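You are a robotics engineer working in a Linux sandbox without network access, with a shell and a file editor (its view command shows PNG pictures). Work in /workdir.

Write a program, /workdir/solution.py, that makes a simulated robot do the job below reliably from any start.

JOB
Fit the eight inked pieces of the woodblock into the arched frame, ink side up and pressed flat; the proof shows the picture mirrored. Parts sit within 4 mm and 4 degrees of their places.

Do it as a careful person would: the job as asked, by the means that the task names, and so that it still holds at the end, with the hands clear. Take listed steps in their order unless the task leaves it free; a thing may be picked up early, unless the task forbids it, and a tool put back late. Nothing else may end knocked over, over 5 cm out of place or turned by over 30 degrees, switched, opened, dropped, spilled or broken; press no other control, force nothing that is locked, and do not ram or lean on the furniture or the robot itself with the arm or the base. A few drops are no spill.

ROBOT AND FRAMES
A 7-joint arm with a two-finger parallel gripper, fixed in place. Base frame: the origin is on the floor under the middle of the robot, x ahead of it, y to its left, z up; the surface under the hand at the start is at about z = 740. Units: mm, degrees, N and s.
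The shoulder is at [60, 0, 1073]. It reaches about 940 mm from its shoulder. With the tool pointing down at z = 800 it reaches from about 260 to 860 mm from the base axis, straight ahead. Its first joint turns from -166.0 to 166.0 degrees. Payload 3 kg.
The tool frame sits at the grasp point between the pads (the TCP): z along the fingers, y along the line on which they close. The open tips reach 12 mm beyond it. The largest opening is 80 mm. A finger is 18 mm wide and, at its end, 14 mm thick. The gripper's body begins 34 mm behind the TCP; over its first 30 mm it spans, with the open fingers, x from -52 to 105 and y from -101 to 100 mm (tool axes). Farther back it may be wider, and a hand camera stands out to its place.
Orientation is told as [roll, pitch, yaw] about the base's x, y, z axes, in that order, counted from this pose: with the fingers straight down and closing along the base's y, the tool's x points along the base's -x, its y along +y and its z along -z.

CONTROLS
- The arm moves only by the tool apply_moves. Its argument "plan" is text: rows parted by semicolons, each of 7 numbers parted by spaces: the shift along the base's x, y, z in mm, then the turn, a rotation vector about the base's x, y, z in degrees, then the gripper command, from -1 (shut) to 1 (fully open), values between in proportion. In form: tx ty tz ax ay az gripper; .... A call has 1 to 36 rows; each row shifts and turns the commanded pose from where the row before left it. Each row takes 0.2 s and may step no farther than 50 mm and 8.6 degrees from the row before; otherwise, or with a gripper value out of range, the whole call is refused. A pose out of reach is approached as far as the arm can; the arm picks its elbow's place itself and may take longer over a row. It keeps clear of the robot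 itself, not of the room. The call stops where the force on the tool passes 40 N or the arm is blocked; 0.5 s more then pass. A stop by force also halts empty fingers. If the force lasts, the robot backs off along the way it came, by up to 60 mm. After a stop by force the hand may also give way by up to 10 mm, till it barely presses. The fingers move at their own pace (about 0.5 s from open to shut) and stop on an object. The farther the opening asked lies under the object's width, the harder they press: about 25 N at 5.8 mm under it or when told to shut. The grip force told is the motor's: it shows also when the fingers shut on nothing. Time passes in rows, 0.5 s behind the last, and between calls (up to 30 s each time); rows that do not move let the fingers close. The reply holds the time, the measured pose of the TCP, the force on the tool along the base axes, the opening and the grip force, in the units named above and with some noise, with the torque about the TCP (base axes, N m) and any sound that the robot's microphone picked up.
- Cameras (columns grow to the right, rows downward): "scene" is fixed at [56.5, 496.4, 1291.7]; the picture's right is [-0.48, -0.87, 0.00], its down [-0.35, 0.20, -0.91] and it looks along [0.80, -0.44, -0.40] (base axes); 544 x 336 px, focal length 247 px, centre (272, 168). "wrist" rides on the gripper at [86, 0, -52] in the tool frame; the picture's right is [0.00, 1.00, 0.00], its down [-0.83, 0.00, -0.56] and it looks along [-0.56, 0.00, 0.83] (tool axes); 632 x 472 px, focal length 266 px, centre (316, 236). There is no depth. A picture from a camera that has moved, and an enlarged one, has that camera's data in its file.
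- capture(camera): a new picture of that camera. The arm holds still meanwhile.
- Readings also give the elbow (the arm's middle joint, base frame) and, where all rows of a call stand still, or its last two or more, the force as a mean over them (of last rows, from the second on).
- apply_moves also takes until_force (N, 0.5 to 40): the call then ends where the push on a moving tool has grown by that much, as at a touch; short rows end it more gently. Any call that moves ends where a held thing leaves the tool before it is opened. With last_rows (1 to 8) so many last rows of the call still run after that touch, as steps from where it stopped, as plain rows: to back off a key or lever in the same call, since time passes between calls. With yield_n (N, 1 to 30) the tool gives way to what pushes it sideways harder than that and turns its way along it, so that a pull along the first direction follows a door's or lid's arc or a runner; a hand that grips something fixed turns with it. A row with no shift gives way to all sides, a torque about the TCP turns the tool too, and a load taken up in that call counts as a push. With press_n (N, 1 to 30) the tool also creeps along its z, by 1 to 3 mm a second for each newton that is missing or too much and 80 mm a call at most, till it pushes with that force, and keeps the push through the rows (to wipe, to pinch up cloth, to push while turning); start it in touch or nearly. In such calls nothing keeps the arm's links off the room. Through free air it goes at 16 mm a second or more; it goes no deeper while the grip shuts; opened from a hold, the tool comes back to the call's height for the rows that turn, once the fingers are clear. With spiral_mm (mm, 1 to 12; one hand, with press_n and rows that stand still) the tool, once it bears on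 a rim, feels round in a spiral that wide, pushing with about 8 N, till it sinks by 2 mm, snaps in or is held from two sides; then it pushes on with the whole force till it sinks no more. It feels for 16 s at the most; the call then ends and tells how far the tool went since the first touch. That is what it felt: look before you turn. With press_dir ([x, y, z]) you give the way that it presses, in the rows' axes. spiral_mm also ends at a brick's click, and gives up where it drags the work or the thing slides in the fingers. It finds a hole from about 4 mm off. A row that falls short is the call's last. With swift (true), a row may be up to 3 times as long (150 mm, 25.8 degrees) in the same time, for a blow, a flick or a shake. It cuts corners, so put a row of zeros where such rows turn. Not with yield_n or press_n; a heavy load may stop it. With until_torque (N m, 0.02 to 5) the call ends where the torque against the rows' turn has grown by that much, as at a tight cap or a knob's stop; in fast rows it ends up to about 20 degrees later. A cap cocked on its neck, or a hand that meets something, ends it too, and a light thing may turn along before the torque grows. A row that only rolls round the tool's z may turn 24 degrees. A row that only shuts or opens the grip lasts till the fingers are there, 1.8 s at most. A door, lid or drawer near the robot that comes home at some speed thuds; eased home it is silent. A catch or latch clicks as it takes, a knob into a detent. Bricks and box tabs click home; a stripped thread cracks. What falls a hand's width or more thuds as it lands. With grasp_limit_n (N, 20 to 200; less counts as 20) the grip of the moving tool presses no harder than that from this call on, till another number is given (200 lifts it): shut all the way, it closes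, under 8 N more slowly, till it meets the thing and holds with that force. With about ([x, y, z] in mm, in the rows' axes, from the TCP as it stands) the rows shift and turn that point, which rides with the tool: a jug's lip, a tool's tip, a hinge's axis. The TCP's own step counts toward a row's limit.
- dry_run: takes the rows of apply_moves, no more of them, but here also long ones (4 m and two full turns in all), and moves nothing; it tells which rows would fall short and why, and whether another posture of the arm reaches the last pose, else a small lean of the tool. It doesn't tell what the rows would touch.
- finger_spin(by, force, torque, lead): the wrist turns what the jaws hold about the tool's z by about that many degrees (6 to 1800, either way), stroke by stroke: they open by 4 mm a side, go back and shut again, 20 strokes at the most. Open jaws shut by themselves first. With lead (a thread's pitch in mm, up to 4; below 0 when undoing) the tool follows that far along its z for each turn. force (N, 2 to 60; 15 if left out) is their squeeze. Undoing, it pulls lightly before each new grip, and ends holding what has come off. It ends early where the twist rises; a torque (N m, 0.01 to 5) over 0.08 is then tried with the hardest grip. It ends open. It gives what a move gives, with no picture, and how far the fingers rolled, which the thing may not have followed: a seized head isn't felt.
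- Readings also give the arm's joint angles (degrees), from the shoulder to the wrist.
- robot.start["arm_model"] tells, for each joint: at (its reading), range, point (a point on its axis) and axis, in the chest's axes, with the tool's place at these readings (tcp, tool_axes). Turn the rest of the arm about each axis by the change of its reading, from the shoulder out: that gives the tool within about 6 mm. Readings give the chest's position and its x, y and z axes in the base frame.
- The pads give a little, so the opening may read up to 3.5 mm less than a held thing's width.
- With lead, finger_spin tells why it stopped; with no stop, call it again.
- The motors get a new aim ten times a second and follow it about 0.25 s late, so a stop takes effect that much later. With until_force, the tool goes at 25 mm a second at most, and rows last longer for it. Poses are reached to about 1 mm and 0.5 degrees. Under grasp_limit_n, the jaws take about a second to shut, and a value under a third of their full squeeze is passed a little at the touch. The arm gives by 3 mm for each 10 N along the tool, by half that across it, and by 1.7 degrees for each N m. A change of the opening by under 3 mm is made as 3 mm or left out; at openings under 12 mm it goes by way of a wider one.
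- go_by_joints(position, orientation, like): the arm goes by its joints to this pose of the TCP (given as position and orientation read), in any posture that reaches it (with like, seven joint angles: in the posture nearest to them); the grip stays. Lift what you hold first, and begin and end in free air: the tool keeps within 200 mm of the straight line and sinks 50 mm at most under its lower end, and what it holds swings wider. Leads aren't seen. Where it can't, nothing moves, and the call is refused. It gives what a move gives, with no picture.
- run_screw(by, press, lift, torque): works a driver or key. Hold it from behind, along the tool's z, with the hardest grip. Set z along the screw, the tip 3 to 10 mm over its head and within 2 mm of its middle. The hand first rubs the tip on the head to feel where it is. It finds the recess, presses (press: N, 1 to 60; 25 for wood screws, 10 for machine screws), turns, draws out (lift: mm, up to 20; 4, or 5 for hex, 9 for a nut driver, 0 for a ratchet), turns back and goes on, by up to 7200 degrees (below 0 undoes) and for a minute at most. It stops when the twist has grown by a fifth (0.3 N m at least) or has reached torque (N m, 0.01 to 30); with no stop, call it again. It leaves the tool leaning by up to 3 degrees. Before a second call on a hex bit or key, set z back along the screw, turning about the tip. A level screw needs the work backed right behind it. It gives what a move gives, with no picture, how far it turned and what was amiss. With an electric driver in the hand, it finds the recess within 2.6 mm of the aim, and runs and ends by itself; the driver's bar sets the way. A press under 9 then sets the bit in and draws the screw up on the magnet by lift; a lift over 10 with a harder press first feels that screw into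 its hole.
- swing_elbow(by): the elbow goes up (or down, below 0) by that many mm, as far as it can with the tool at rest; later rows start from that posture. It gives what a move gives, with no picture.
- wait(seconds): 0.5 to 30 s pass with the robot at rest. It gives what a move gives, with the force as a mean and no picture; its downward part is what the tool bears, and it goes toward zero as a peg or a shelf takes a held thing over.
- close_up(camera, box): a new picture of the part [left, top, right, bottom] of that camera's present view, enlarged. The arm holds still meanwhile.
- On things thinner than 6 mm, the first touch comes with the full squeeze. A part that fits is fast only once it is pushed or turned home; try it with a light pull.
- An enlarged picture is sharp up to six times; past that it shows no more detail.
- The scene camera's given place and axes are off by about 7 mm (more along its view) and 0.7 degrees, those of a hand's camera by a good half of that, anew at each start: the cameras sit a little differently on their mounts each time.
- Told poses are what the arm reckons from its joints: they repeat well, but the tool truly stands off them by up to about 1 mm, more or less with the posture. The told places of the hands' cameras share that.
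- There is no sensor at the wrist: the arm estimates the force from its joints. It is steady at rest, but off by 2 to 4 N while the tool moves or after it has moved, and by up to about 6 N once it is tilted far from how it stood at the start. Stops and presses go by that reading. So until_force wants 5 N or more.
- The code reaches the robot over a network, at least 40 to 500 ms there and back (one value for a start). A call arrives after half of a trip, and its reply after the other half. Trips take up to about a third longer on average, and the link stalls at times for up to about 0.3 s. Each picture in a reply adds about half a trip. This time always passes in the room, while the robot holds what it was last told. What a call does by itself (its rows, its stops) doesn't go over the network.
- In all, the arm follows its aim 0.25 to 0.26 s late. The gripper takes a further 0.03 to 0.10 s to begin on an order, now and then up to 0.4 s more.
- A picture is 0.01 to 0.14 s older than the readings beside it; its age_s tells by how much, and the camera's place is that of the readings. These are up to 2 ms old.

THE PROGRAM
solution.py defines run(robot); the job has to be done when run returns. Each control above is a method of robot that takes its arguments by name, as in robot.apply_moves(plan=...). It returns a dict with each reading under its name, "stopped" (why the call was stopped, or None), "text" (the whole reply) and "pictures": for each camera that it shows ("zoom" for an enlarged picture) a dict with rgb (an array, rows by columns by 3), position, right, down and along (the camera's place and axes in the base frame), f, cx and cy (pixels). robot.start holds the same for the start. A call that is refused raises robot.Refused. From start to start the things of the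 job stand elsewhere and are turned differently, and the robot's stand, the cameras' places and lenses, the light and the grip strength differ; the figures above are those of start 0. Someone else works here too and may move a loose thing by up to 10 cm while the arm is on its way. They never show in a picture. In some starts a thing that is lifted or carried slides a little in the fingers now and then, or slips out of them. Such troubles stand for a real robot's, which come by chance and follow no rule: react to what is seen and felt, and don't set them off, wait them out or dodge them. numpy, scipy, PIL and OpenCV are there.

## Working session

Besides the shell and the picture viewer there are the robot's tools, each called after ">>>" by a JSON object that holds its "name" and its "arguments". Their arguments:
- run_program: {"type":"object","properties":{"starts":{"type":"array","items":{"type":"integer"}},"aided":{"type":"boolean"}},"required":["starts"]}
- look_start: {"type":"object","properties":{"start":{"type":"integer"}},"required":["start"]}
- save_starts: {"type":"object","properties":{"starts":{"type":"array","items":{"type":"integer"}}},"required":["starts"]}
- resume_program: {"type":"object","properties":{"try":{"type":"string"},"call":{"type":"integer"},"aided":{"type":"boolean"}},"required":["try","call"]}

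Start 0 reads:
time_s: 0.0
position: [356.1, -329.3, 1049.1]
orientation: [0.0, 0.0, 0.0]
contact_force: [0.0, 0.0, 0.0]
ft_torque: [0.0, 0.0, 0.0]
gripper_width: 80.0
grasp_force: 0.2
joint angles: [11.5, -29.7, -55.4, 138.7, -27.5, 62.2, -26.4]
elbow: [-40.0, -90.0, 1371.1]
chest position: [-0.0, -0.1, 1073.0]
chest axes: [[1.0, 0.0, 0.0], [0.0, 1.0, 0.0], [0.0, 0.0, 1.0]]
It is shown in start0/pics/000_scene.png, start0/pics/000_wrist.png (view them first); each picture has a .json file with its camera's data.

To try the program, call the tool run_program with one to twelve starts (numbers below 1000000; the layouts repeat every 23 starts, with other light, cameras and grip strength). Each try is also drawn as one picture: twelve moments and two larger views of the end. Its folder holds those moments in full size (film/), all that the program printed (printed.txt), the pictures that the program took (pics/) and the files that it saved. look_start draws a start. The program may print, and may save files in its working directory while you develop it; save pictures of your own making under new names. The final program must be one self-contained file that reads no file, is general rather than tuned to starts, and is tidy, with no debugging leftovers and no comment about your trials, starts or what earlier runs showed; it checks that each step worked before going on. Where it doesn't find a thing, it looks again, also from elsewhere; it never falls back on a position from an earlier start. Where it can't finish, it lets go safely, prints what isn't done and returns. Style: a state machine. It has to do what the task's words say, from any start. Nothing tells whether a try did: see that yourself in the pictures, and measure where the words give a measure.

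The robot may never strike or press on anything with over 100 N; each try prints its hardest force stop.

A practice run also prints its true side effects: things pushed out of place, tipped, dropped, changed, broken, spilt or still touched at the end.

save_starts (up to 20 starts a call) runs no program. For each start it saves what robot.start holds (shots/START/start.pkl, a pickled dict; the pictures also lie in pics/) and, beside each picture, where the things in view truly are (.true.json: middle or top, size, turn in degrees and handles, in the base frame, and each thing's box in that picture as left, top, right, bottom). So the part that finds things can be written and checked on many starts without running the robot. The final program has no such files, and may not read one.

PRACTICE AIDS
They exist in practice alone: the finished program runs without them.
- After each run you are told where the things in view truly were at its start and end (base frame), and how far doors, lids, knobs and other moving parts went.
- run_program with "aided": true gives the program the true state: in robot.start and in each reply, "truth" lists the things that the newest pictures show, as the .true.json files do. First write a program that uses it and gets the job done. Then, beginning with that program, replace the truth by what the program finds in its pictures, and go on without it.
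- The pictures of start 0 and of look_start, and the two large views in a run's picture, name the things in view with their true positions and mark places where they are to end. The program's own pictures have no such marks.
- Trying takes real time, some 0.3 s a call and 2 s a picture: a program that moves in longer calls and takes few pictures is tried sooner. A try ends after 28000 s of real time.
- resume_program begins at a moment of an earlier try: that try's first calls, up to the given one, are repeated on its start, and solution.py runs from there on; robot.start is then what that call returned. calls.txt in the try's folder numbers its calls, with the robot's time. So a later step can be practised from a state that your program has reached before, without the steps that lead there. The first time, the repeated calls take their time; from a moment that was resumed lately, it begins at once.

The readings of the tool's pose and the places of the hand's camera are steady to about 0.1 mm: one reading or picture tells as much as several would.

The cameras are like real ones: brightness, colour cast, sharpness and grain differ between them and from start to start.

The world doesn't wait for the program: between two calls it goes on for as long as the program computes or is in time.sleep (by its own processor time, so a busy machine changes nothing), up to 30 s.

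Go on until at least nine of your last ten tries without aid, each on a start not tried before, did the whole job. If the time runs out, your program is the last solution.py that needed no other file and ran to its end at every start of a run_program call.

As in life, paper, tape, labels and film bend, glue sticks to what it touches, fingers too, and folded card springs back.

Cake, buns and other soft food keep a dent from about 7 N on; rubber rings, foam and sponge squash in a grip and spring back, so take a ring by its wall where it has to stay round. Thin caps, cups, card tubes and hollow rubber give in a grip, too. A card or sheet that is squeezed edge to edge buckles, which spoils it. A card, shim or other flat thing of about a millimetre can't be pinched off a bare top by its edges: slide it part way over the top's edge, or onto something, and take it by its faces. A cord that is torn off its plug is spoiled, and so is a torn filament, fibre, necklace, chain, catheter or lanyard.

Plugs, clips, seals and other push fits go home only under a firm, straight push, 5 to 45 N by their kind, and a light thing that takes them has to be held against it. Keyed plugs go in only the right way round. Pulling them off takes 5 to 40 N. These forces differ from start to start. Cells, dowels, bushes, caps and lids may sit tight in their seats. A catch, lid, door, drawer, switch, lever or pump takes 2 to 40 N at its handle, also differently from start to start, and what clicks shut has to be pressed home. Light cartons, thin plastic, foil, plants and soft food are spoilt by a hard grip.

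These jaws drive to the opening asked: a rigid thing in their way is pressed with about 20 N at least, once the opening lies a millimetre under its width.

```bash
cd /workdir; ls -laR . | head -50; cat start0/pics/*.json; nproc; free -g; python3 -V; python3 -c "import cv2, scipy, numpy; print(cv2.__version__, scipy.__version__, numpy.__version__)"
```

```text
.:
total 16
drwxr-xr-x  4 agent agent 4096 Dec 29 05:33 .
drwxr-xr-x 22 root  root  4096 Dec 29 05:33 ..
drwxr-xr-x  2 agent agent 4096 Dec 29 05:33 pics
drwxr-xr-x  3 agent agent 4096 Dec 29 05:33 start0

./pics:
total 8
drwxr-xr-x 2 agent agent 4096 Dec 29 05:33 .
drwxr-xr-x 4 agent agent 4096 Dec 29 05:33 ..

./start0:
total 12
drwxr-xr-x 3 agent agent 4096 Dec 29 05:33 .
drwxr-xr-x 4 agent agent 4096 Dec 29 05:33 ..
drwxr-xr-x 2 agent agent 4096 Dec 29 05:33 pics

./start0/pics:
total 788
drwxr-xr-x 2 agent agent   4096 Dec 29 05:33 .
drwxr-xr-x 3 agent agent   4096 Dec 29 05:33 ..
-rw-r--r-- 1 agent agent    195 Jan  1  1970 000_scene.json
-rw-r--r-- 1 agent agent 343456 Jan  1  1970 000_scene.png
-rw-r--r-- 1 agent agent    192 Jan  1  1970 000_wrist.json
-rw-r--r-- 1 agent agent 444476 Jan  1  1970 000_wrist.png
{"position": [56.5, 496.4, 1291.7], "right": [-0.4848, -0.8746, 0.0], "down": [-0.3538, 0.1961, -0.9145], "along": [0.7999, -0.4433, -0.4045], "f": 246.8, "cx": 272.0, "cy": 168.0, "age_s": 0.04}{"position": [269.4, -329.8, 1099.8], "right": [0.0004, 1.0, 0.0003], "down": [0.827, -0.0005, 0.5622], "along": [0.5622, 0.0001, -0.827], "f": 265.9, "cx": 316.0, "cy": 236.0, "age_s": 0.033}2
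               total        used        free      shared  buff/cache   available
Mem:               3           0           3           0           0           3
Swap:              0           0           0
Python 3.13.15
4.12.0 1.16.1 2.3.5
```

View /workdir/start0/pics/000_scene.png

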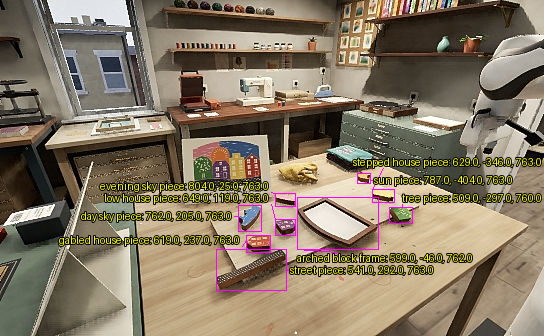

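View /workdir/start0/pics/000_wrist.png

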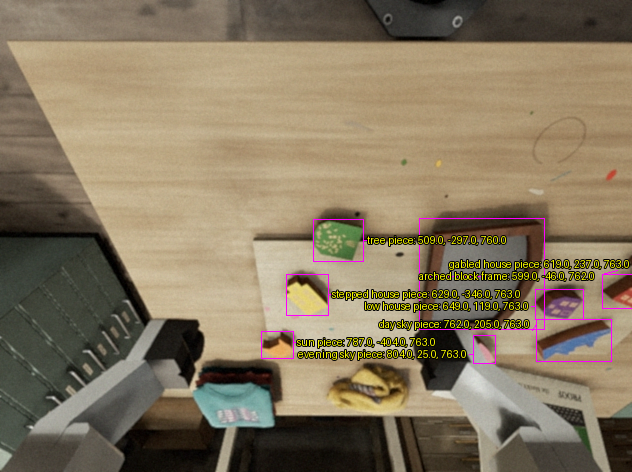

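>>> {"name": "save_starts", "arguments": {"starts": [0,1,2,3,4,5,6,7,8,9,10,11]}}

```text
shots/0: start.pkl, pics/000_scene.true.json, pics/000_wrist.true.json
shots/1: start.pkl, pics/000_scene.true.json, pics/000_wrist.true.json
shots/2: start.pkl, pics/000_scene.true.json, pics/000_wrist.true.json
shots/3: start.pkl, pics/000_scene.true.json, pics/000_wrist.true.json
shots/4: start.pkl, pics/000_scene.true.json, pics/000_wrist.true.json
shots/5: start.pkl, pics/000_scene.true.json, pics/000_wrist.true.json
shots/6: start.pkl, pics/000_scene.true.json, pics/000_wrist.true.json
shots/7: start.pkl, pics/000_scene.true.json, pics/000_wrist.true.json
shots/8: start.pkl, pics/000_scene.true.json, pics/000_wrist.true.json
shots/9: start.pkl, pics/000_scene.true.json, pics/000_wrist.true.json
shots/10: start.pkl, pics/000_scene.true.json, pics/000_wrist.true.json
shots/11: start.pkl, pics/000_scene.true.json, pics/000_wrist.true.json
```

>>> {"name": "look_start", "arguments": {"start": 1}}

```text
time_s: 0.0
position: [412.3, 131.0, 1018.5]
orientation: [0.0, 0.0, 0.0]
contact_force: [0.0, 0.0, 0.0]
ft_torque: [0.0, 0.0, 0.0]
gripper_width: 80.0
grasp_force: 0.1
joint angles: [20.3, -26.6, 0.1, 153.9, 0.0, 52.7, 20.3]
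elbow: [-3.9, -23.2, 1392.9]
chest position: [-0.1, -0.0, 1072.9]
chest axes: [[1.0, 0.0, 0.0], [0.0, 1.0, 0.0], [0.0, 0.0, 1.0]]
pictures: runs/002_start1/pics/000_scene.png, runs/002_start1/pics/000_wrist.png
```

```bash
cd /workdir; ls -R shots/0 runs; cat shots/0/pics/000_scene.true.json; echo; cat shots/0/pics/000_wrist.true.json; python3 -c "
import pickle
s=pickle.load(open('shots/0/start.pkl','rb'))
for k,v in s.items():
    if k!='pictures': print(k,v)
for k,v in s['pictures'].items(): print(k,{a:(b.shape if a=='rgb' else b) for a,b in v.items()})
"
```

```text
runs:
002_start1

runs/002_start1:
pics

runs/002_start1/pics:
000_scene.json
000_scene.png
000_wrist.json
000_wrist.png

shots/0:
pics
start.pkl

shots/0/pics:
000_scene.json
000_scene.png
000_scene.true.json
000_wrist.json
000_wrist.png
000_wrist.true.json
{"time_s": 0.0, "things": [{"name": "arched block frame", "centre": [599.0, -46.0, 762.0], "size": [236.0, 178.0, 20.0], "yaw": 8.0, "tilt": 0, "foot_top_z": [752.0, 772.0], "box": [297, 197, 378, 249]}, {"name": "street piece", "centre": [541.0, 292.0, 763.0], "size": [199.0, 28.0, 22.0], "yaw": -88.0, "tilt": 0, "foot_top_z": [752.0, 774.0], "box": [216, 249, 286, 290]}, {"name": "gabled house piece", "centre": [619.0, 237.0, 763.0], "size": [47.0, 75.0, 22.0], "yaw": -23.0, "tilt": 0, "foot_top_z": [752.0, 774.0], "box": [246, 235, 270, 252]}, {"name": "stepped house piece", "centre": [629.0, -346.0, 763.0], "size": [45.0, 79.0, 22.0], "yaw": 125.0, "tilt": 0, "foot_top_z": [752.0, 774.0], "box": [372, 189, 394, 202]}, {"name": "low house piece", "centre": [649.0, 119.0, 763.0], "size": [51.0, 59.0, 22.0], "yaw": 170.0, "tilt": 0, "foot_top_z": [752.0, 774.0], "box": [275, 219, 295, 235]}, {"name": "tree piece", "centre": [509.0, -297.0, 760.0],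 "size": [53.0, 72.0, 22.0], "yaw": 167.0, "tilt": 19, "foot_top_z": [738.0, 781.0], "box": [389, 207, 412, 223]}, {"name": "sun piece", "centre": [787.0, -404.0, 763.0], "size": [55.0, 55.0, 22.0], "yaw": -53.0, "tilt": 0, "foot_top_z": [752.0, 774.0], "box": [357, 173, 370, 183]}, {"name": "day sky piece", "centre": [762.0, 205.0, 763.0], "size": [119.0, 64.0, 22.0], "yaw": 118.0, "tilt": 0, "foot_top_z": [752.0, 774.0], "box": [238, 205, 261, 231]}, {"name": "evening sky piece", "centre": [804.0, 25.0, 763.0], "size": [79.0, 58.0, 22.0], "yaw": 55.0, "tilt": 0, "foot_top_z": [752.0, 774.0], "box": [275, 193, 295, 206]}]}
{"time_s": 0.0, "things": [{"name": "arched block frame", "centre": [599.0, -46.0, 762.0], "size": [236.0, 178.0, 20.0], "yaw": 8.0, "tilt": 0, "foot_top_z": [752.0, 772.0], "box": [419, 218, 544, 329]}, {"name": "street piece", "centre": [541.0, 292.0, 763.0], "size": [199.0, 28.0, 22.0], "yaw": -88.0, "tilt": 0, "foot_top_z": [752.0, 774.0]}, {"name": "gabled house piece", "centre": [619.0, 237.0, 763.0], "size": [47.0, 75.0, 22.0], "yaw": -23.0, "tilt": 0, "foot_top_z": [752.0, 774.0], "box": [602, 274, 632, 308]}, {"name": "stepped house piece", "centre": [629.0, -346.0, 763.0], "size": [45.0, 79.0, 22.0], "yaw": 125.0, "tilt": 0, "foot_top_z": [752.0, 774.0], "box": [286, 274, 328, 315]}, {"name": "low house piece", "centre": [649.0, 119.0, 763.0], "size": [51.0, 59.0, 22.0], "yaw": 170.0, "tilt": 0, "foot_top_z": [752.0, 774.0], "box": [535, 289, 583, 319]}, {"name": "tree piece", "centre": [509.0, -297.0, 760.0], "size": [53.0, 72.0, 22.0], "yaw": 167.0, "tilt": 19, "foot_top_z": [738.0, 781.0], "box": [313, 219, 363, 261]}, {"name": "sun piece", "centre": [787.0, -404.0, 763.0], "size": [55.0, 55.0, 22.0], "yaw": -53.0, "tilt": 0, "foot_top_z":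 [752.0, 774.0], "box": [261, 331, 293, 358]}, {"name": "day sky piece", "centre": [762.0, 205.0, 763.0], "size": [119.0, 64.0, 22.0], "yaw": 118.0, "tilt": 0, "foot_top_z": [752.0, 774.0], "box": [536, 319, 611, 361]}, {"name": "evening sky piece", "centre": [804.0, 25.0, 763.0], "size": [79.0, 58.0, 22.0], "yaw": 55.0, "tilt": 0, "foot_top_z": [752.0, 774.0], "box": [473, 335, 495, 363]}]}stopped None
text time_s: 0.0
position: [356.1, -329.3, 1049.1]
orientation: [0.0, 0.0, 0.0]
contact_force: [0.0, 0.0, 0.0]
ft_torque: [0.0, 0.0, 0.0]
gripper_width: 80.0
grasp_force: 0.2
joint angles: [11.5, -29.7, -55.4, 138.7, -27.5, 62.2, -26.4]
elbow: [-40.0, -90.0, 1371.1]
chest position: [-0.0, -0.1, 1073.0]
chest axes: [[1.0, 0.0, 0.0], [0.0, 1.0, 0.0], [0.0, 0.0, 1.0]]
time_s 0.0
position [356.1, -329.3, 1049.1]
orientation [0.0, 0.0, 0.0]
contact_force [0.0, 0.0, 0.0]
ft_torque [0.0, 0.0, 0.0]
gripper_width 80.0
grasp_force 0.2
joint angles [11.5, -29.7, -55.4, 138.7, -27.5, 62.2, -26.4]
elbow [-40.0, -90.0, 1371.1]
chest position [-0.0, -0.1, 1073.0]
chest axes [[1.0, 0.0, 0.0], [0.0, 1.0, 0.0], [0.0, 0.0, 1.0]]
arm_model {'at': [11.48, -29.72, -55.43, 138.69, -27.48, 62.19, -26.44], 'range': [[-164.0, 164.0], [-99.0, 99.0], [-164.0, 164.0], [6.0, 174.0], [-164.0, 164.0], [-33.0, 179.0], [-209.0, 119.0]], 'point': [[60.0, 0.0, 0.0], [60.0, 0.0, 0.0], [-93.5, -31.2, 274.4], [-40.2, -89.7, 297.6], [277.6, -290.2, 183.2], [277.6, -290.2, 183.2], [356.3, -329.4, 76.2]], 'axis': [[0.0, 0.0, 1.0], [-0.1991, 0.98, 0.0], [-0.4859, -0.0987, 0.8684], [0.5879, 0.6984, 0.4083], [0.7919, -0.3938, -0.4666], [0.4453, 0.8954, 0.0001], [-0.0001, 0.0002, -1.0]], 'slides': [False, False, False, False, False, False, False], 'tcp': [356.3, -329.3, -23.8], 'tool_axes': [[-1.0, 0.0, 0.0001], [0.0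, 1.0, 0.0002], [-0.0001, 0.0002, -1.0]]}
scene {'position': array([  56.5,  496.4, 1291.7]), 'right': array([-0.4848, -0.8746,  0.    ]), 'down': array([-0.3538,  0.1961, -0.9145]), 'along': array([ 0.7999, -0.4433, -0.4045]), 'f': 246.8, 'cx': 272.0, 'cy': 168.0, 'age_s': 0.04, 'rgb': (336, 544, 3)}
wrist {'position': array([ 269.4, -329.8, 1099.8]), 'right': array([4.e-04, 1.e+00, 3.e-04]), 'down': array([ 8.270e-01, -5.000e-04,  5.622e-01]), 'along': array([ 5.622e-01,  1.000e-04, -8.270e-01]), 'f': 265.9, 'cx': 316.0, 'cy': 236.0, 'age_s': 0.033, 'rgb': (472, 632, 3)}
```

View /workdir/runs/002_start1/pics/000_scene.png

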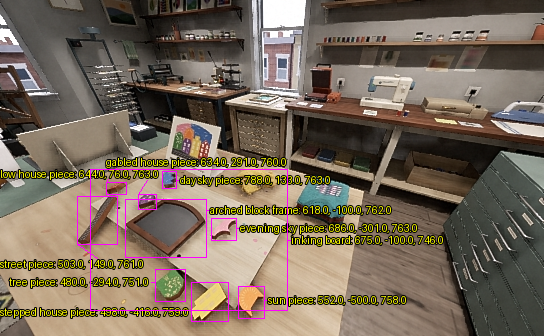

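View /workdir/runs/002_start1/pics/000_wrist.png

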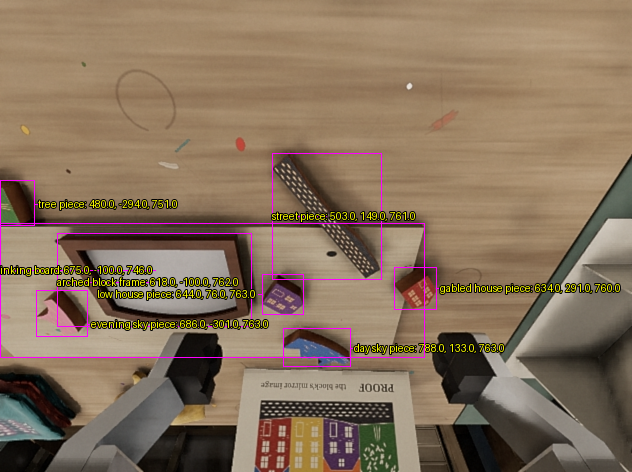

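```bash
cd /workdir; cat > show_truth.py <<'E'
import json,sys,pickle,glob
for s in sys.argv[1:]:
    d={}
    for c in ('scene','wrist'):
        for t in json.load(open(f'shots/{s}/pics/000_{c}.true.json'))['things']: d[t['name']]=t
    st=pickle.load(open(f'shots/{s}/start.pkl','rb'))
    print('==',s,st['position'],st['orientation'],st['pictures']['scene']['position'],st['pictures']['scene']['f'],st['pictures']['wrist']['f'],st['pictures']['wrist']['rgb'].shape, st['chest position'])
    for n,t in d.items():
        print('  ',n.ljust(22),t['centre'],t['size'],t['yaw'],t['tilt'],t['foot_top_z'],{k:v for k,v in t.items() if k not in('name','centre','size','yaw','tilt','foot_top_z','box')})
E
python3 show_truth.py 0 1 2 3 4 5 6 7 8 9 10 11
```

```text
== 0 [356.1, -329.3, 1049.1] [0.0, 0.0, 0.0] [  56.5  496.4 1291.7] 246.8 265.9 (472, 632, 3) [-0.0, -0.1, 1073.0]
   arched block frame     [599.0, -46.0, 762.0] [236.0, 178.0, 20.0] 8.0 0 [752.0, 772.0] {}
   street piece           [541.0, 292.0, 763.0] [199.0, 28.0, 22.0] -88.0 0 [752.0, 774.0] {}
   gabled house piece     [619.0, 237.0, 763.0] [47.0, 75.0, 22.0] -23.0 0 [752.0, 774.0] {}
   stepped house piece    [629.0, -346.0, 763.0] [45.0, 79.0, 22.0] 125.0 0 [752.0, 774.0] {}
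   low house piece        [649.0, 119.0, 763.0] [51.0, 59.0, 22.0] 170.0 0 [752.0, 774.0] {}
   tree piece             [509.0, -297.0, 760.0] [53.0, 72.0, 22.0] 167.0 19 [738.0, 781.0] {}
   sun piece              [787.0, -404.0, 763.0] [55.0, 55.0, 22.0] -53.0 0 [752.0, 774.0] {}
   day sky piece          [762.0, 205.0, 763.0] [119.0, 64.0, 22.0] 118.0 0 [752.0, 774.0] {}
   evening sky piece      [804.0, 25.0, 763.0] [79.0, 58.0, 22.0] 55.0 0 [752.0, 774.0] {}
== 1 [412.3, 131.0, 1018.5] [0.0, 0.0, 0.0] [ 406.  -646.7 1290.5] 180.2 265.9 (472, 632, 3) [-0.1, -0.0, 1072.9]
   arched block frame     [618.0, -100.0, 762.0] [236.0, 178.0, 20.0] -90.0 0 [752.0, 772.0] {}
   street piece           [503.0, 149.0, 761.0] [199.0, 28.0, 22.0] 39.0 7 [740.0, 782.0] {}
   gabled house piece     [634.0, 291.0, 760.0] [47.0, 75.0, 22.0] -53.0 19 [736.0, 784.0] {}
   stepped house piece    [498.0, -416.0, 759.0] [45.0, 79.0, 22.0] 68.0 11 [739.0, 779.0] {}
   low house piece        [644.0, 76.0, 763.0] [51.0, 59.0, 22.0] -40.0 0 [752.0, 774.0] {}
   tree piece             [480.0, -294.0, 751.0] [53.0, 72.0, 22.0] 172.0 0 [740.0, 762.0] {}
   sun piece              [552.0, -500.0, 758.0] [55.0, 55.0, 22.0] -5.0 15 [740.0, 776.0] {}
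   day sky piece          [788.0, 133.0, 763.0] [119.0, 64.0, 22.0] 44.0 0 [752.0, 774.0] {}
   evening sky piece      [686.0, -301.0, 763.0] [79.0, 58.0, 22.0] 16.0 0 [752.0, 774.0] {}
   inking board           [675.0, -100.0, 746.0] [760.0, 310.0, 12.0] -90.0 0 [740.0, 752.0] {}
== 2 [394.2, 222.4, 1048.6] [0.0, 0.0, 0.0] [ 222.6 -494.7 1449.4] 253.5 265.9 (472, 632, 3) [0.1, -0.1, 1073.0]
   arched block frame     [568.0, 50.0, 762.0] [236.0, 178.0, 20.0] -90.0 0 [752.0, 772.0] {}
   street piece           [452.0, 305.0, 761.0] [199.0, 28.0, 22.0] 126.0 8 [739.0, 782.0] {}
   gabled house piece     [553.0, 458.0, 757.0] [47.0, 75.0, 22.0] -66.0 13 [738.0, 776.0] {}
   stepped house piece    [726.0, -255.0, 763.0] [45.0, 79.0, 22.0] -141.0 0 [752.0, 774.0] {}
   low house piece        [730.0, 18.0, 763.0] [51.0, 59.0, 22.0] -135.0 0 [752.0, 774.0] {}
   tree piece             [425.0, 15.0, 751.0] [53.0, 72.0, 22.0] -18.0 0 [740.0, 762.0] {}
   sun piece              [459.0, -291.0, 760.0] [55.0, 55.0, 22.0] -173.0 20 [739.0, 780.0] {}
   day sky piece          [657.0, 276.0, 763.0] [119.0, 64.0, 22.0] -53.0 0 [752.0, 774.0] {}
   evening sky piece      [699.0, -75.0, 763.0] [79.0, 58.0, 22.0] -91.0 0 [752.0, 774.0] {}
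   inking board           [625.0, 50.0, 746.0] [760.0, 310.0, 12.0] -90.0 0 [740.0, 752.0] {}
== 3 [485.3, 190.5, 1018.1] [0.0, 0.0, 0.0] [  53.3 -495.9 1448.7] 224.3 265.9 (472, 632, 3) [0.2, 0.0, 1073.0]
   arched block frame     [621.0, 55.0, 762.0] [236.0, 178.0, 20.0] -90.0 0 [752.0, 772.0] {}
   street piece           [497.0, 347.0, 760.0] [199.0, 28.0, 22.0] 43.0 7 [740.0, 780.0] {}
   gabled house piece     [644.0, 391.0, 763.0] [47.0, 75.0, 22.0] -172.0 0 [752.0, 774.0] {}
   stepped house piece    [754.0, -252.0, 763.0] [45.0, 79.0, 22.0] 171.0 0 [752.0, 774.0] {}
   low house piece        [781.0, 153.0, 763.0] [51.0, 59.0, 22.0] -21.0 0 [752.0, 774.0] {}
   tree piece             [491.0, -186.0, 758.0] [53.0, 72.0, 22.0] -71.0 12 [739.0, 776.0] {}
   sun piece              [740.0, -354.0, 751.0] [55.0, 55.0, 22.0] -59.0 0 [740.0, 762.0] {}
   day sky piece          [774.0, 303.0, 763.0] [119.0, 64.0, 22.0] 149.0 0 [752.0, 774.0] {}
   evening sky piece      [827.0, -55.0, 763.0] [79.0, 58.0, 22.0] -140.0 0 [752.0, 774.0] {}
   inking board           [678.0, 55.0, 746.0] [760.0, 310.0, 12.0] -90.0 0 [740.0, 752.0] {}
== 4 [352.5, -341.2, 997.7] [0.0, 0.0, 0.0] [  50.   642.  1293.6] 180.2 265.9 (472, 632, 3) [-0.1, 0.1, 1072.9]
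   arched block frame     [587.0, -101.0, 762.0] [236.0, 178.0, 20.0] 73.0 0 [752.0, 772.0] {}
   street piece           [471.0, 179.0, 759.0] [199.0, 28.0, 22.0] 174.0 5 [740.0, 778.0] {}
   gabled house piece     [616.0, 204.0, 763.0] [47.0, 75.0, 22.0] -5.0 0 [752.0, 774.0] {}
   stepped house piece    [678.0, -509.0, 757.0] [45.0, 79.0, 22.0] -101.0 13 [739.0, 774.0] {}
   low house piece        [744.0, -156.0, 763.0] [51.0, 59.0, 22.0] 0.0 0 [752.0, 774.0] {}
   tree piece             [483.0, -349.0, 751.0] [53.0, 72.0, 22.0] 167.0 0 [740.0, 762.0] {}
   sun piece              [554.0, -487.0, 761.0] [55.0, 55.0, 22.0] -97.0 24 [738.0, 783.0] {}
   day sky piece          [741.0, 150.0, 763.0] [119.0, 64.0, 22.0] 82.0 0 [752.0, 774.0] {}
   evening sky piece      [668.0, -309.0, 763.0] [79.0, 58.0, 22.0] 94.0 0 [752.0, 774.0] {}
== 5 [408.9, 140.9, 1048.2] [0.0, 0.0, 0.0] [  54.3 -497.5 1448.5] 232.5 265.9 (472, 632, 3) [-0.2, 0.0, 1073.0]
   arched block frame     [627.0, -48.0, 762.0] [236.0, 178.0, 20.0] -90.0 0 [752.0, 772.0] {}
   street piece           [498.0, 205.0, 753.0] [199.0, 28.0, 22.0] 88.0 90 [736.0, 770.0] {}
   gabled house piece     [663.0, 356.0, 758.0] [47.0, 75.0, 22.0] 27.0 13 [737.0, 778.0] {}
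   stepped house piece    [784.0, -333.0, 763.0] [45.0, 79.0, 22.0] 148.0 0 [752.0, 774.0] {}
   low house piece        [800.0, 21.0, 763.0] [51.0, 59.0, 22.0] -85.0 0 [752.0, 774.0] {}
   tree piece             [464.0, -233.0, 751.0] [53.0, 72.0, 22.0] -160.0 0 [740.0, 762.0] {}
   sun piece              [584.0, -413.0, 763.0] [55.0, 55.0, 22.0] 143.0 0 [752.0, 774.0] {}
   day sky piece          [780.0, 188.0, 763.0] [119.0, 64.0, 22.0] 180.0 0 [752.0, 774.0] {}
   evening sky piece      [821.0, -119.0, 763.0] [79.0, 58.0, 22.0] 140.0 0 [752.0, 774.0] {}
== 6 [411.8, -168.3, 1065.4] [0.0, 0.0, 0.0] [ 225.   496.2 1289.8] 262.0 265.9 (472, 632, 3) [-0.0, 0.0, 1073.0]
   arched block frame     [560.0, 105.0, 762.0] [236.0, 178.0, 20.0] -91.0 0 [752.0, 772.0] {}
   street piece           [493.0, 360.0, 763.0] [199.0, 28.0, 22.0] 87.0 0 [752.0, 774.0] {}
   gabled house piece     [612.0, 431.0, 763.0] [47.0, 75.0, 22.0] 0.0 0 [752.0, 774.0] {}
   stepped house piece    [619.0, -194.0, 763.0] [45.0, 79.0, 22.0] -174.0 0 [752.0, 774.0] {}
   low house piece        [713.0, 145.0, 763.0] [51.0, 59.0, 22.0] 84.0 0 [752.0, 774.0] {}
   tree piece             [449.0, -99.0, 760.0] [53.0, 72.0, 22.0] -170.0 18 [740.0, 780.0] {}
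   sun piece              [545.0, -171.0, 763.0] [55.0, 55.0, 22.0] 172.0 0 [752.0, 774.0] {}
   day sky piece          [687.0, 353.0, 763.0] [119.0, 64.0, 22.0] 81.0 0 [752.0, 774.0] {}
   evening sky piece      [705.0, 16.0, 763.0] [79.0, 58.0, 22.0] 81.0 0 [752.0, 774.0] {}
== 7 [475.2, -97.2, 1004.9] [0.0, 0.0, 0.2] [  56.6  646.7 1291.5] 252.6 265.9 (472, 632, 3) [0.0, 0.1, 1073.3]
   arched block frame     [628.0, -175.0, 762.0] [236.0, 178.0, 20.0] -90.0 0 [752.0, 772.0] {}
   street piece           [501.0, 395.0, 751.0] [199.0, 28.0, 22.0] -96.0 0 [740.0, 762.0] {}
   gabled house piece     [629.0, 423.0, 763.0] [47.0, 75.0, 22.0] 58.0 0 [752.0, 774.0] {}
   stepped house piece    [810.0, -194.0, 763.0] [45.0, 79.0, 22.0] -124.0 0 [752.0, 774.0] {}
   low house piece        [791.0, 43.0, 763.0] [51.0, 59.0, 22.0] 4.0 0 [752.0, 774.0] {}
   tree piece             [460.0, -107.0, 751.0] [53.0, 72.0, 22.0] 104.0 0 [740.0, 762.0] {}
   sun piece              [796.0, -292.0, 763.0] [55.0, 55.0, 22.0] 50.0 0 [752.0, 774.0] {}
   day sky piece          [741.0, 300.0, 763.0] [119.0, 64.0, 22.0] 82.0 0 [752.0, 774.0] {}
   evening sky piece      [817.0, 132.0, 763.0] [79.0, 58.0, 22.0] 9.0 0 [752.0, 774.0] {}
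   inking board           [675.0, 50.0, 746.0] [760.0, 310.0, 12.0] -90.0 0 [740.0, 752.0] {}
== 8 [454.2, 23.2, 1075.9] [0.0, 0.1, 0.0] [  52.9 -494.4 1449.8] 254.7 265.9 (472, 632, 3) [0.1, -0.0, 1073.1]
   arched block frame     [568.0, 100.0, 762.0] [236.0, 178.0, 20.0] -90.0 0 [752.0, 772.0] {}
   street piece           [443.0, 350.0, 758.0] [199.0, 28.0, 22.0] 76.0 12 [739.0, 776.0] {}
   gabled house piece     [568.0, 466.0, 763.0] [47.0, 75.0, 22.0] -49.0 0 [752.0, 774.0] {}
   stepped house piece    [622.0, -217.0, 763.0] [45.0, 79.0, 22.0] -43.0 0 [752.0, 774.0] {}
   low house piece        [588.0, 274.0, 763.0] [51.0, 59.0, 22.0] -112.0 0 [752.0, 774.0] {}
   tree piece             [492.0, -78.0, 763.0] [53.0, 72.0, 22.0] -87.0 0 [752.0, 774.0] {}
   sun piece              [721.0, -162.0, 763.0] [55.0, 55.0, 22.0] -40.0 0 [752.0, 774.0] {}
   day sky piece          [691.0, 350.0, 763.0] [119.0, 64.0, 22.0] 82.0 0 [752.0, 774.0] {}
   evening sky piece      [766.0, 158.0, 763.0] [79.0, 58.0, 22.0] -165.0 0 [752.0, 774.0] {}
   inking board           [625.0, 100.0, 746.0] [760.0, 310.0, 12.0] -90.0 0 [740.0, 752.0] {}
== 9 [388.5, 132.5, 1066.6] [0.0, -0.1, 0.0] [ 226.6  647.4 1290.9] 201.4 265.9 (472, 632, 3) [0.0, -0.2, 1073.1]
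   arched block frame     [562.0, -28.0, 762.0] [236.0, 178.0, 20.0] -91.0 0 [752.0, 772.0] {}
   street piece           [450.0, 246.0, 751.0] [199.0, 28.0, 22.0] -90.0 0 [740.0, 762.0] {}
   gabled house piece     [683.0, 334.0, 763.0] [47.0, 75.0, 22.0] -96.0 0 [752.0, 774.0] {}
   stepped house piece    [744.0, -321.0, 763.0] [45.0, 79.0, 22.0] -162.0 0 [752.0, 774.0] {}
   low house piece        [757.0, 25.0, 763.0] [51.0, 59.0, 22.0] -140.0 0 [752.0, 774.0] {}
   tree piece             [503.0, -246.0, 763.0] [53.0, 72.0, 22.0] -138.0 0 [752.0, 774.0] {}
   sun piece              [416.0, -349.0, 751.0] [55.0, 55.0, 22.0] 153.0 0 [740.0, 762.0] {}
   day sky piece          [694.0, 198.0, 763.0] [119.0, 64.0, 22.0] 57.0 0 [752.0, 774.0] {}
   evening sky piece      [711.0, -155.0, 763.0] [79.0, 58.0, 22.0] 118.0 0 [752.0, 774.0] {}
   inking board           [619.0, -29.0, 746.0] [760.0, 310.0, 12.0] -91.0 0 [740.0, 752.0] {}
== 10 [422.0, -239.0, 1092.7] [0.0, 0.0, 0.0] [ 222.3  494.  1290. ] 227.2 265.9 (472, 632, 3) [0.0, 0.1, 1073.1]
   arched block frame     [619.0, 36.0, 762.0] [236.0, 178.0, 20.0] -90.0 0 [752.0, 772.0] {}
   street piece           [526.0, 334.0, 763.0] [199.0, 28.0, 22.0] 8.0 0 [752.0, 774.0] {}
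   gabled house piece     [652.0, 431.0, 759.0] [47.0, 75.0, 22.0] -80.0 19 [739.0, 779.0] {}
   stepped house piece    [699.0, -321.0, 763.0] [45.0, 79.0, 22.0] 74.0 0 [752.0, 774.0] {}
   low house piece        [792.0, 167.0, 763.0] [51.0, 59.0, 22.0] 91.0 0 [752.0, 774.0] {}
   tree piece             [460.0, -88.0, 751.0] [53.0, 72.0, 22.0] 73.0 0 [740.0, 762.0] {}
   sun piece              [471.0, -237.0, 751.0] [55.0, 55.0, 22.0] 128.0 0 [740.0, 762.0] {}
   day sky piece          [743.0, 286.0, 763.0] [119.0, 64.0, 22.0] 82.0 0 [752.0, 774.0] {}
   evening sky piece      [798.0, 76.0, 763.0] [79.0, 58.0, 22.0] -180.0 0 [752.0, 774.0] {}
== 11 [405.4, 212.2, 1006.9] [0.0, 0.0, 0.0] [ 220.3 -494.9 1448.7] 257.8 265.9 (472, 632, 3) [0.0, 0.0, 1073.0]
   arched block frame     [622.0, 96.0, 762.0] [236.0, 178.0, 20.0] 175.0 0 [752.0, 772.0] {}
   street piece           [481.0, 340.0, 751.0] [199.0, 28.0, 22.0] 79.0 0 [740.0, 762.0] {}
   gabled house piece     [601.0, 308.0, 763.0] [47.0, 75.0, 22.0] 38.0 0 [752.0, 774.0] {}
   stepped house piece    [683.0, -303.0, 763.0] [45.0, 79.0, 22.0] 114.0 0 [752.0, 774.0] {}
   low house piece        [841.0, 223.0, 759.0] [51.0, 59.0, 22.0] 1.0 21 [740.0, 779.0] {}
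   tree piece             [515.0, -82.0, 762.0] [53.0, 72.0, 22.0] -93.0 18 [740.0, 784.0] {}
   sun piece              [497.0, -266.0, 758.0] [55.0, 55.0, 22.0] -56.0 12 [739.0, 777.0] {}
   day sky piece          [741.0, 300.0, 763.0] [119.0, 64.0, 22.0] 82.0 0 [752.0, 774.0] {}
   evening sky piece      [822.0, 35.0, 763.0] [79.0, 58.0, 22.0] -88.0 0 [752.0, 774.0] {}
   inking board           [675.0, 50.0, 746.0] [760.0, 310.0, 12.0] -90.0 0 [740.0, 752.0] {}
```

```bash
cd /workdir; mkdir -p v; python3 -c "
import cv2,numpy as np
for c,n in (('scene',3),('wrist',3)):
    ims=[cv2.imread(f'shots/{s}/pics/000_{c}.png') for s in range(12)]
    print([i.shape for i in ims])
    cv2.imwrite(f'v/{c}_all.png',np.vstack([np.hstack(ims[i:i+n]) for i in range(0,12,n)]))
"
```

```text
[(336, 544, 3), (336, 544, 3), (336, 544, 3), (336, 544, 3), (336, 544, 3), (336, 544, 3), (336, 544, 3), (336, 544, 3), (336, 544, 3), (336, 544, 3), (336, 544, 3), (336, 544, 3)]
[(472, 632, 3), (472, 632, 3), (472, 632, 3), (472, 632, 3), (472, 632, 3), (472, 632, 3), (472, 632, 3), (472, 632, 3), (472, 632, 3), (472, 632, 3), (472, 632, 3), (472, 632, 3)]
```

View /workdir/v/scene_all.png

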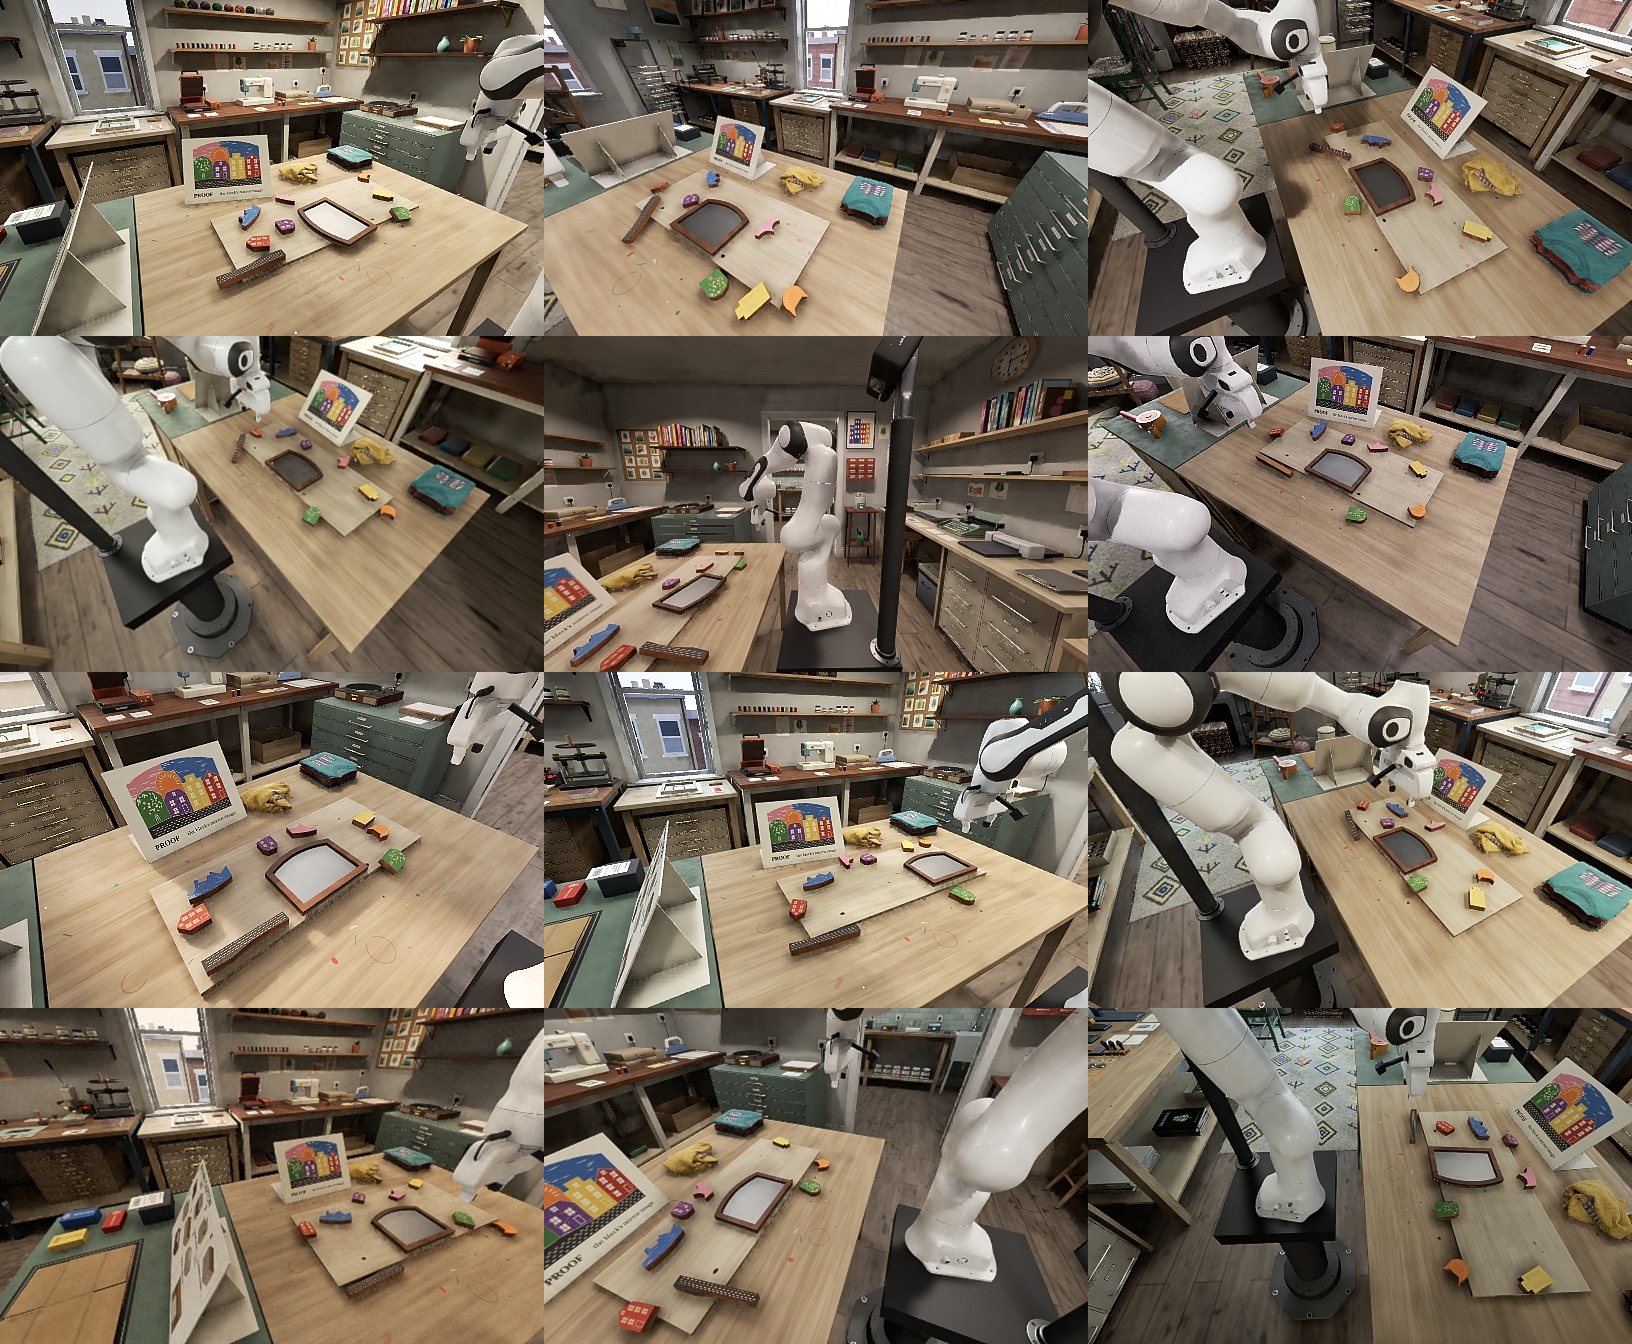

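View /workdir/v/wrist_all.png

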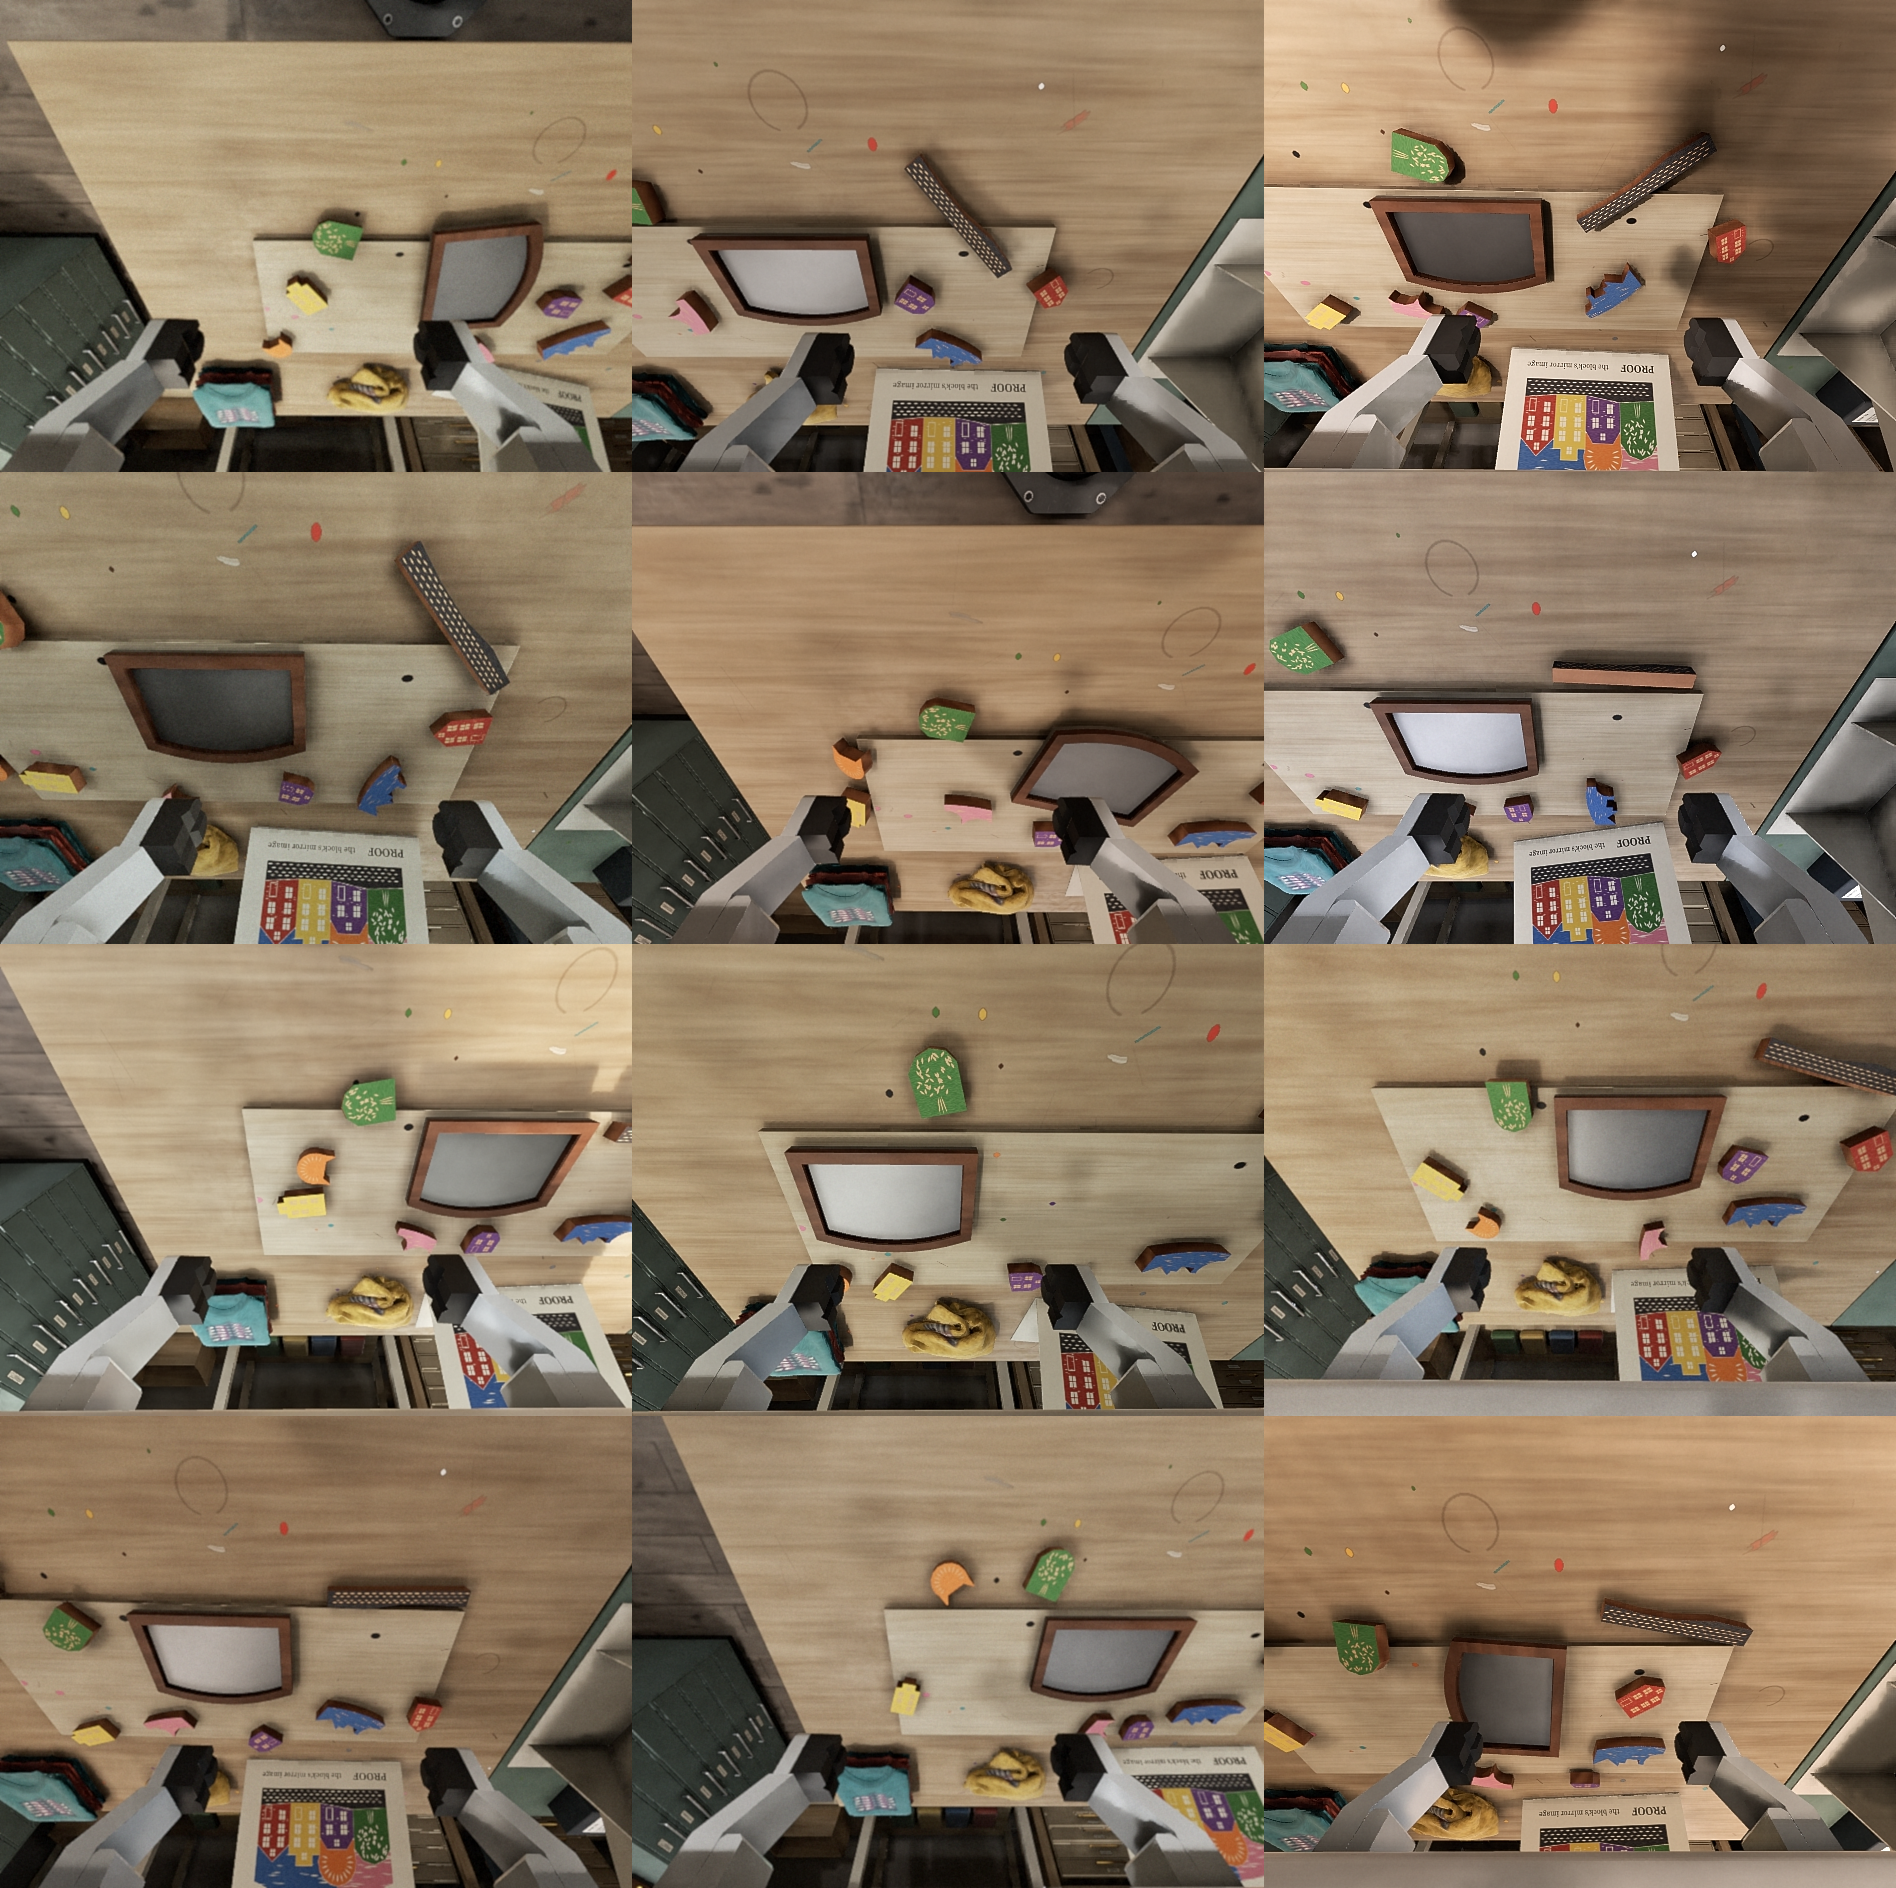

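>>> {"name": "save_starts", "arguments": {"starts": [12,13,14,15,16,17,18,19,20,21,22]}}

```text
shots/12: start.pkl, pics/000_scene.true.json, pics/000_wrist.true.json
shots/13: start.pkl, pics/000_scene.true.json, pics/000_wrist.true.json
shots/14: start.pkl, pics/000_scene.true.json, pics/000_wrist.true.json
shots/15: start.pkl, pics/000_scene.true.json, pics/000_wrist.true.json
shots/16: start.pkl, pics/000_scene.true.json, pics/000_wrist.true.json
shots/17: start.pkl, pics/000_scene.true.json, pics/000_wrist.true.json
shots/18: start.pkl, pics/000_scene.true.json, pics/000_wrist.true.json
shots/19: start.pkl, pics/000_scene.true.json, pics/000_wrist.true.json
shots/20: start.pkl, pics/000_scene.true.json, pics/000_wrist.true.json
shots/21: start.pkl, pics/000_scene.true.json, pics/000_wrist.true.json
shots/22: start.pkl, pics/000_scene.true.json, pics/000_wrist.true.json
```

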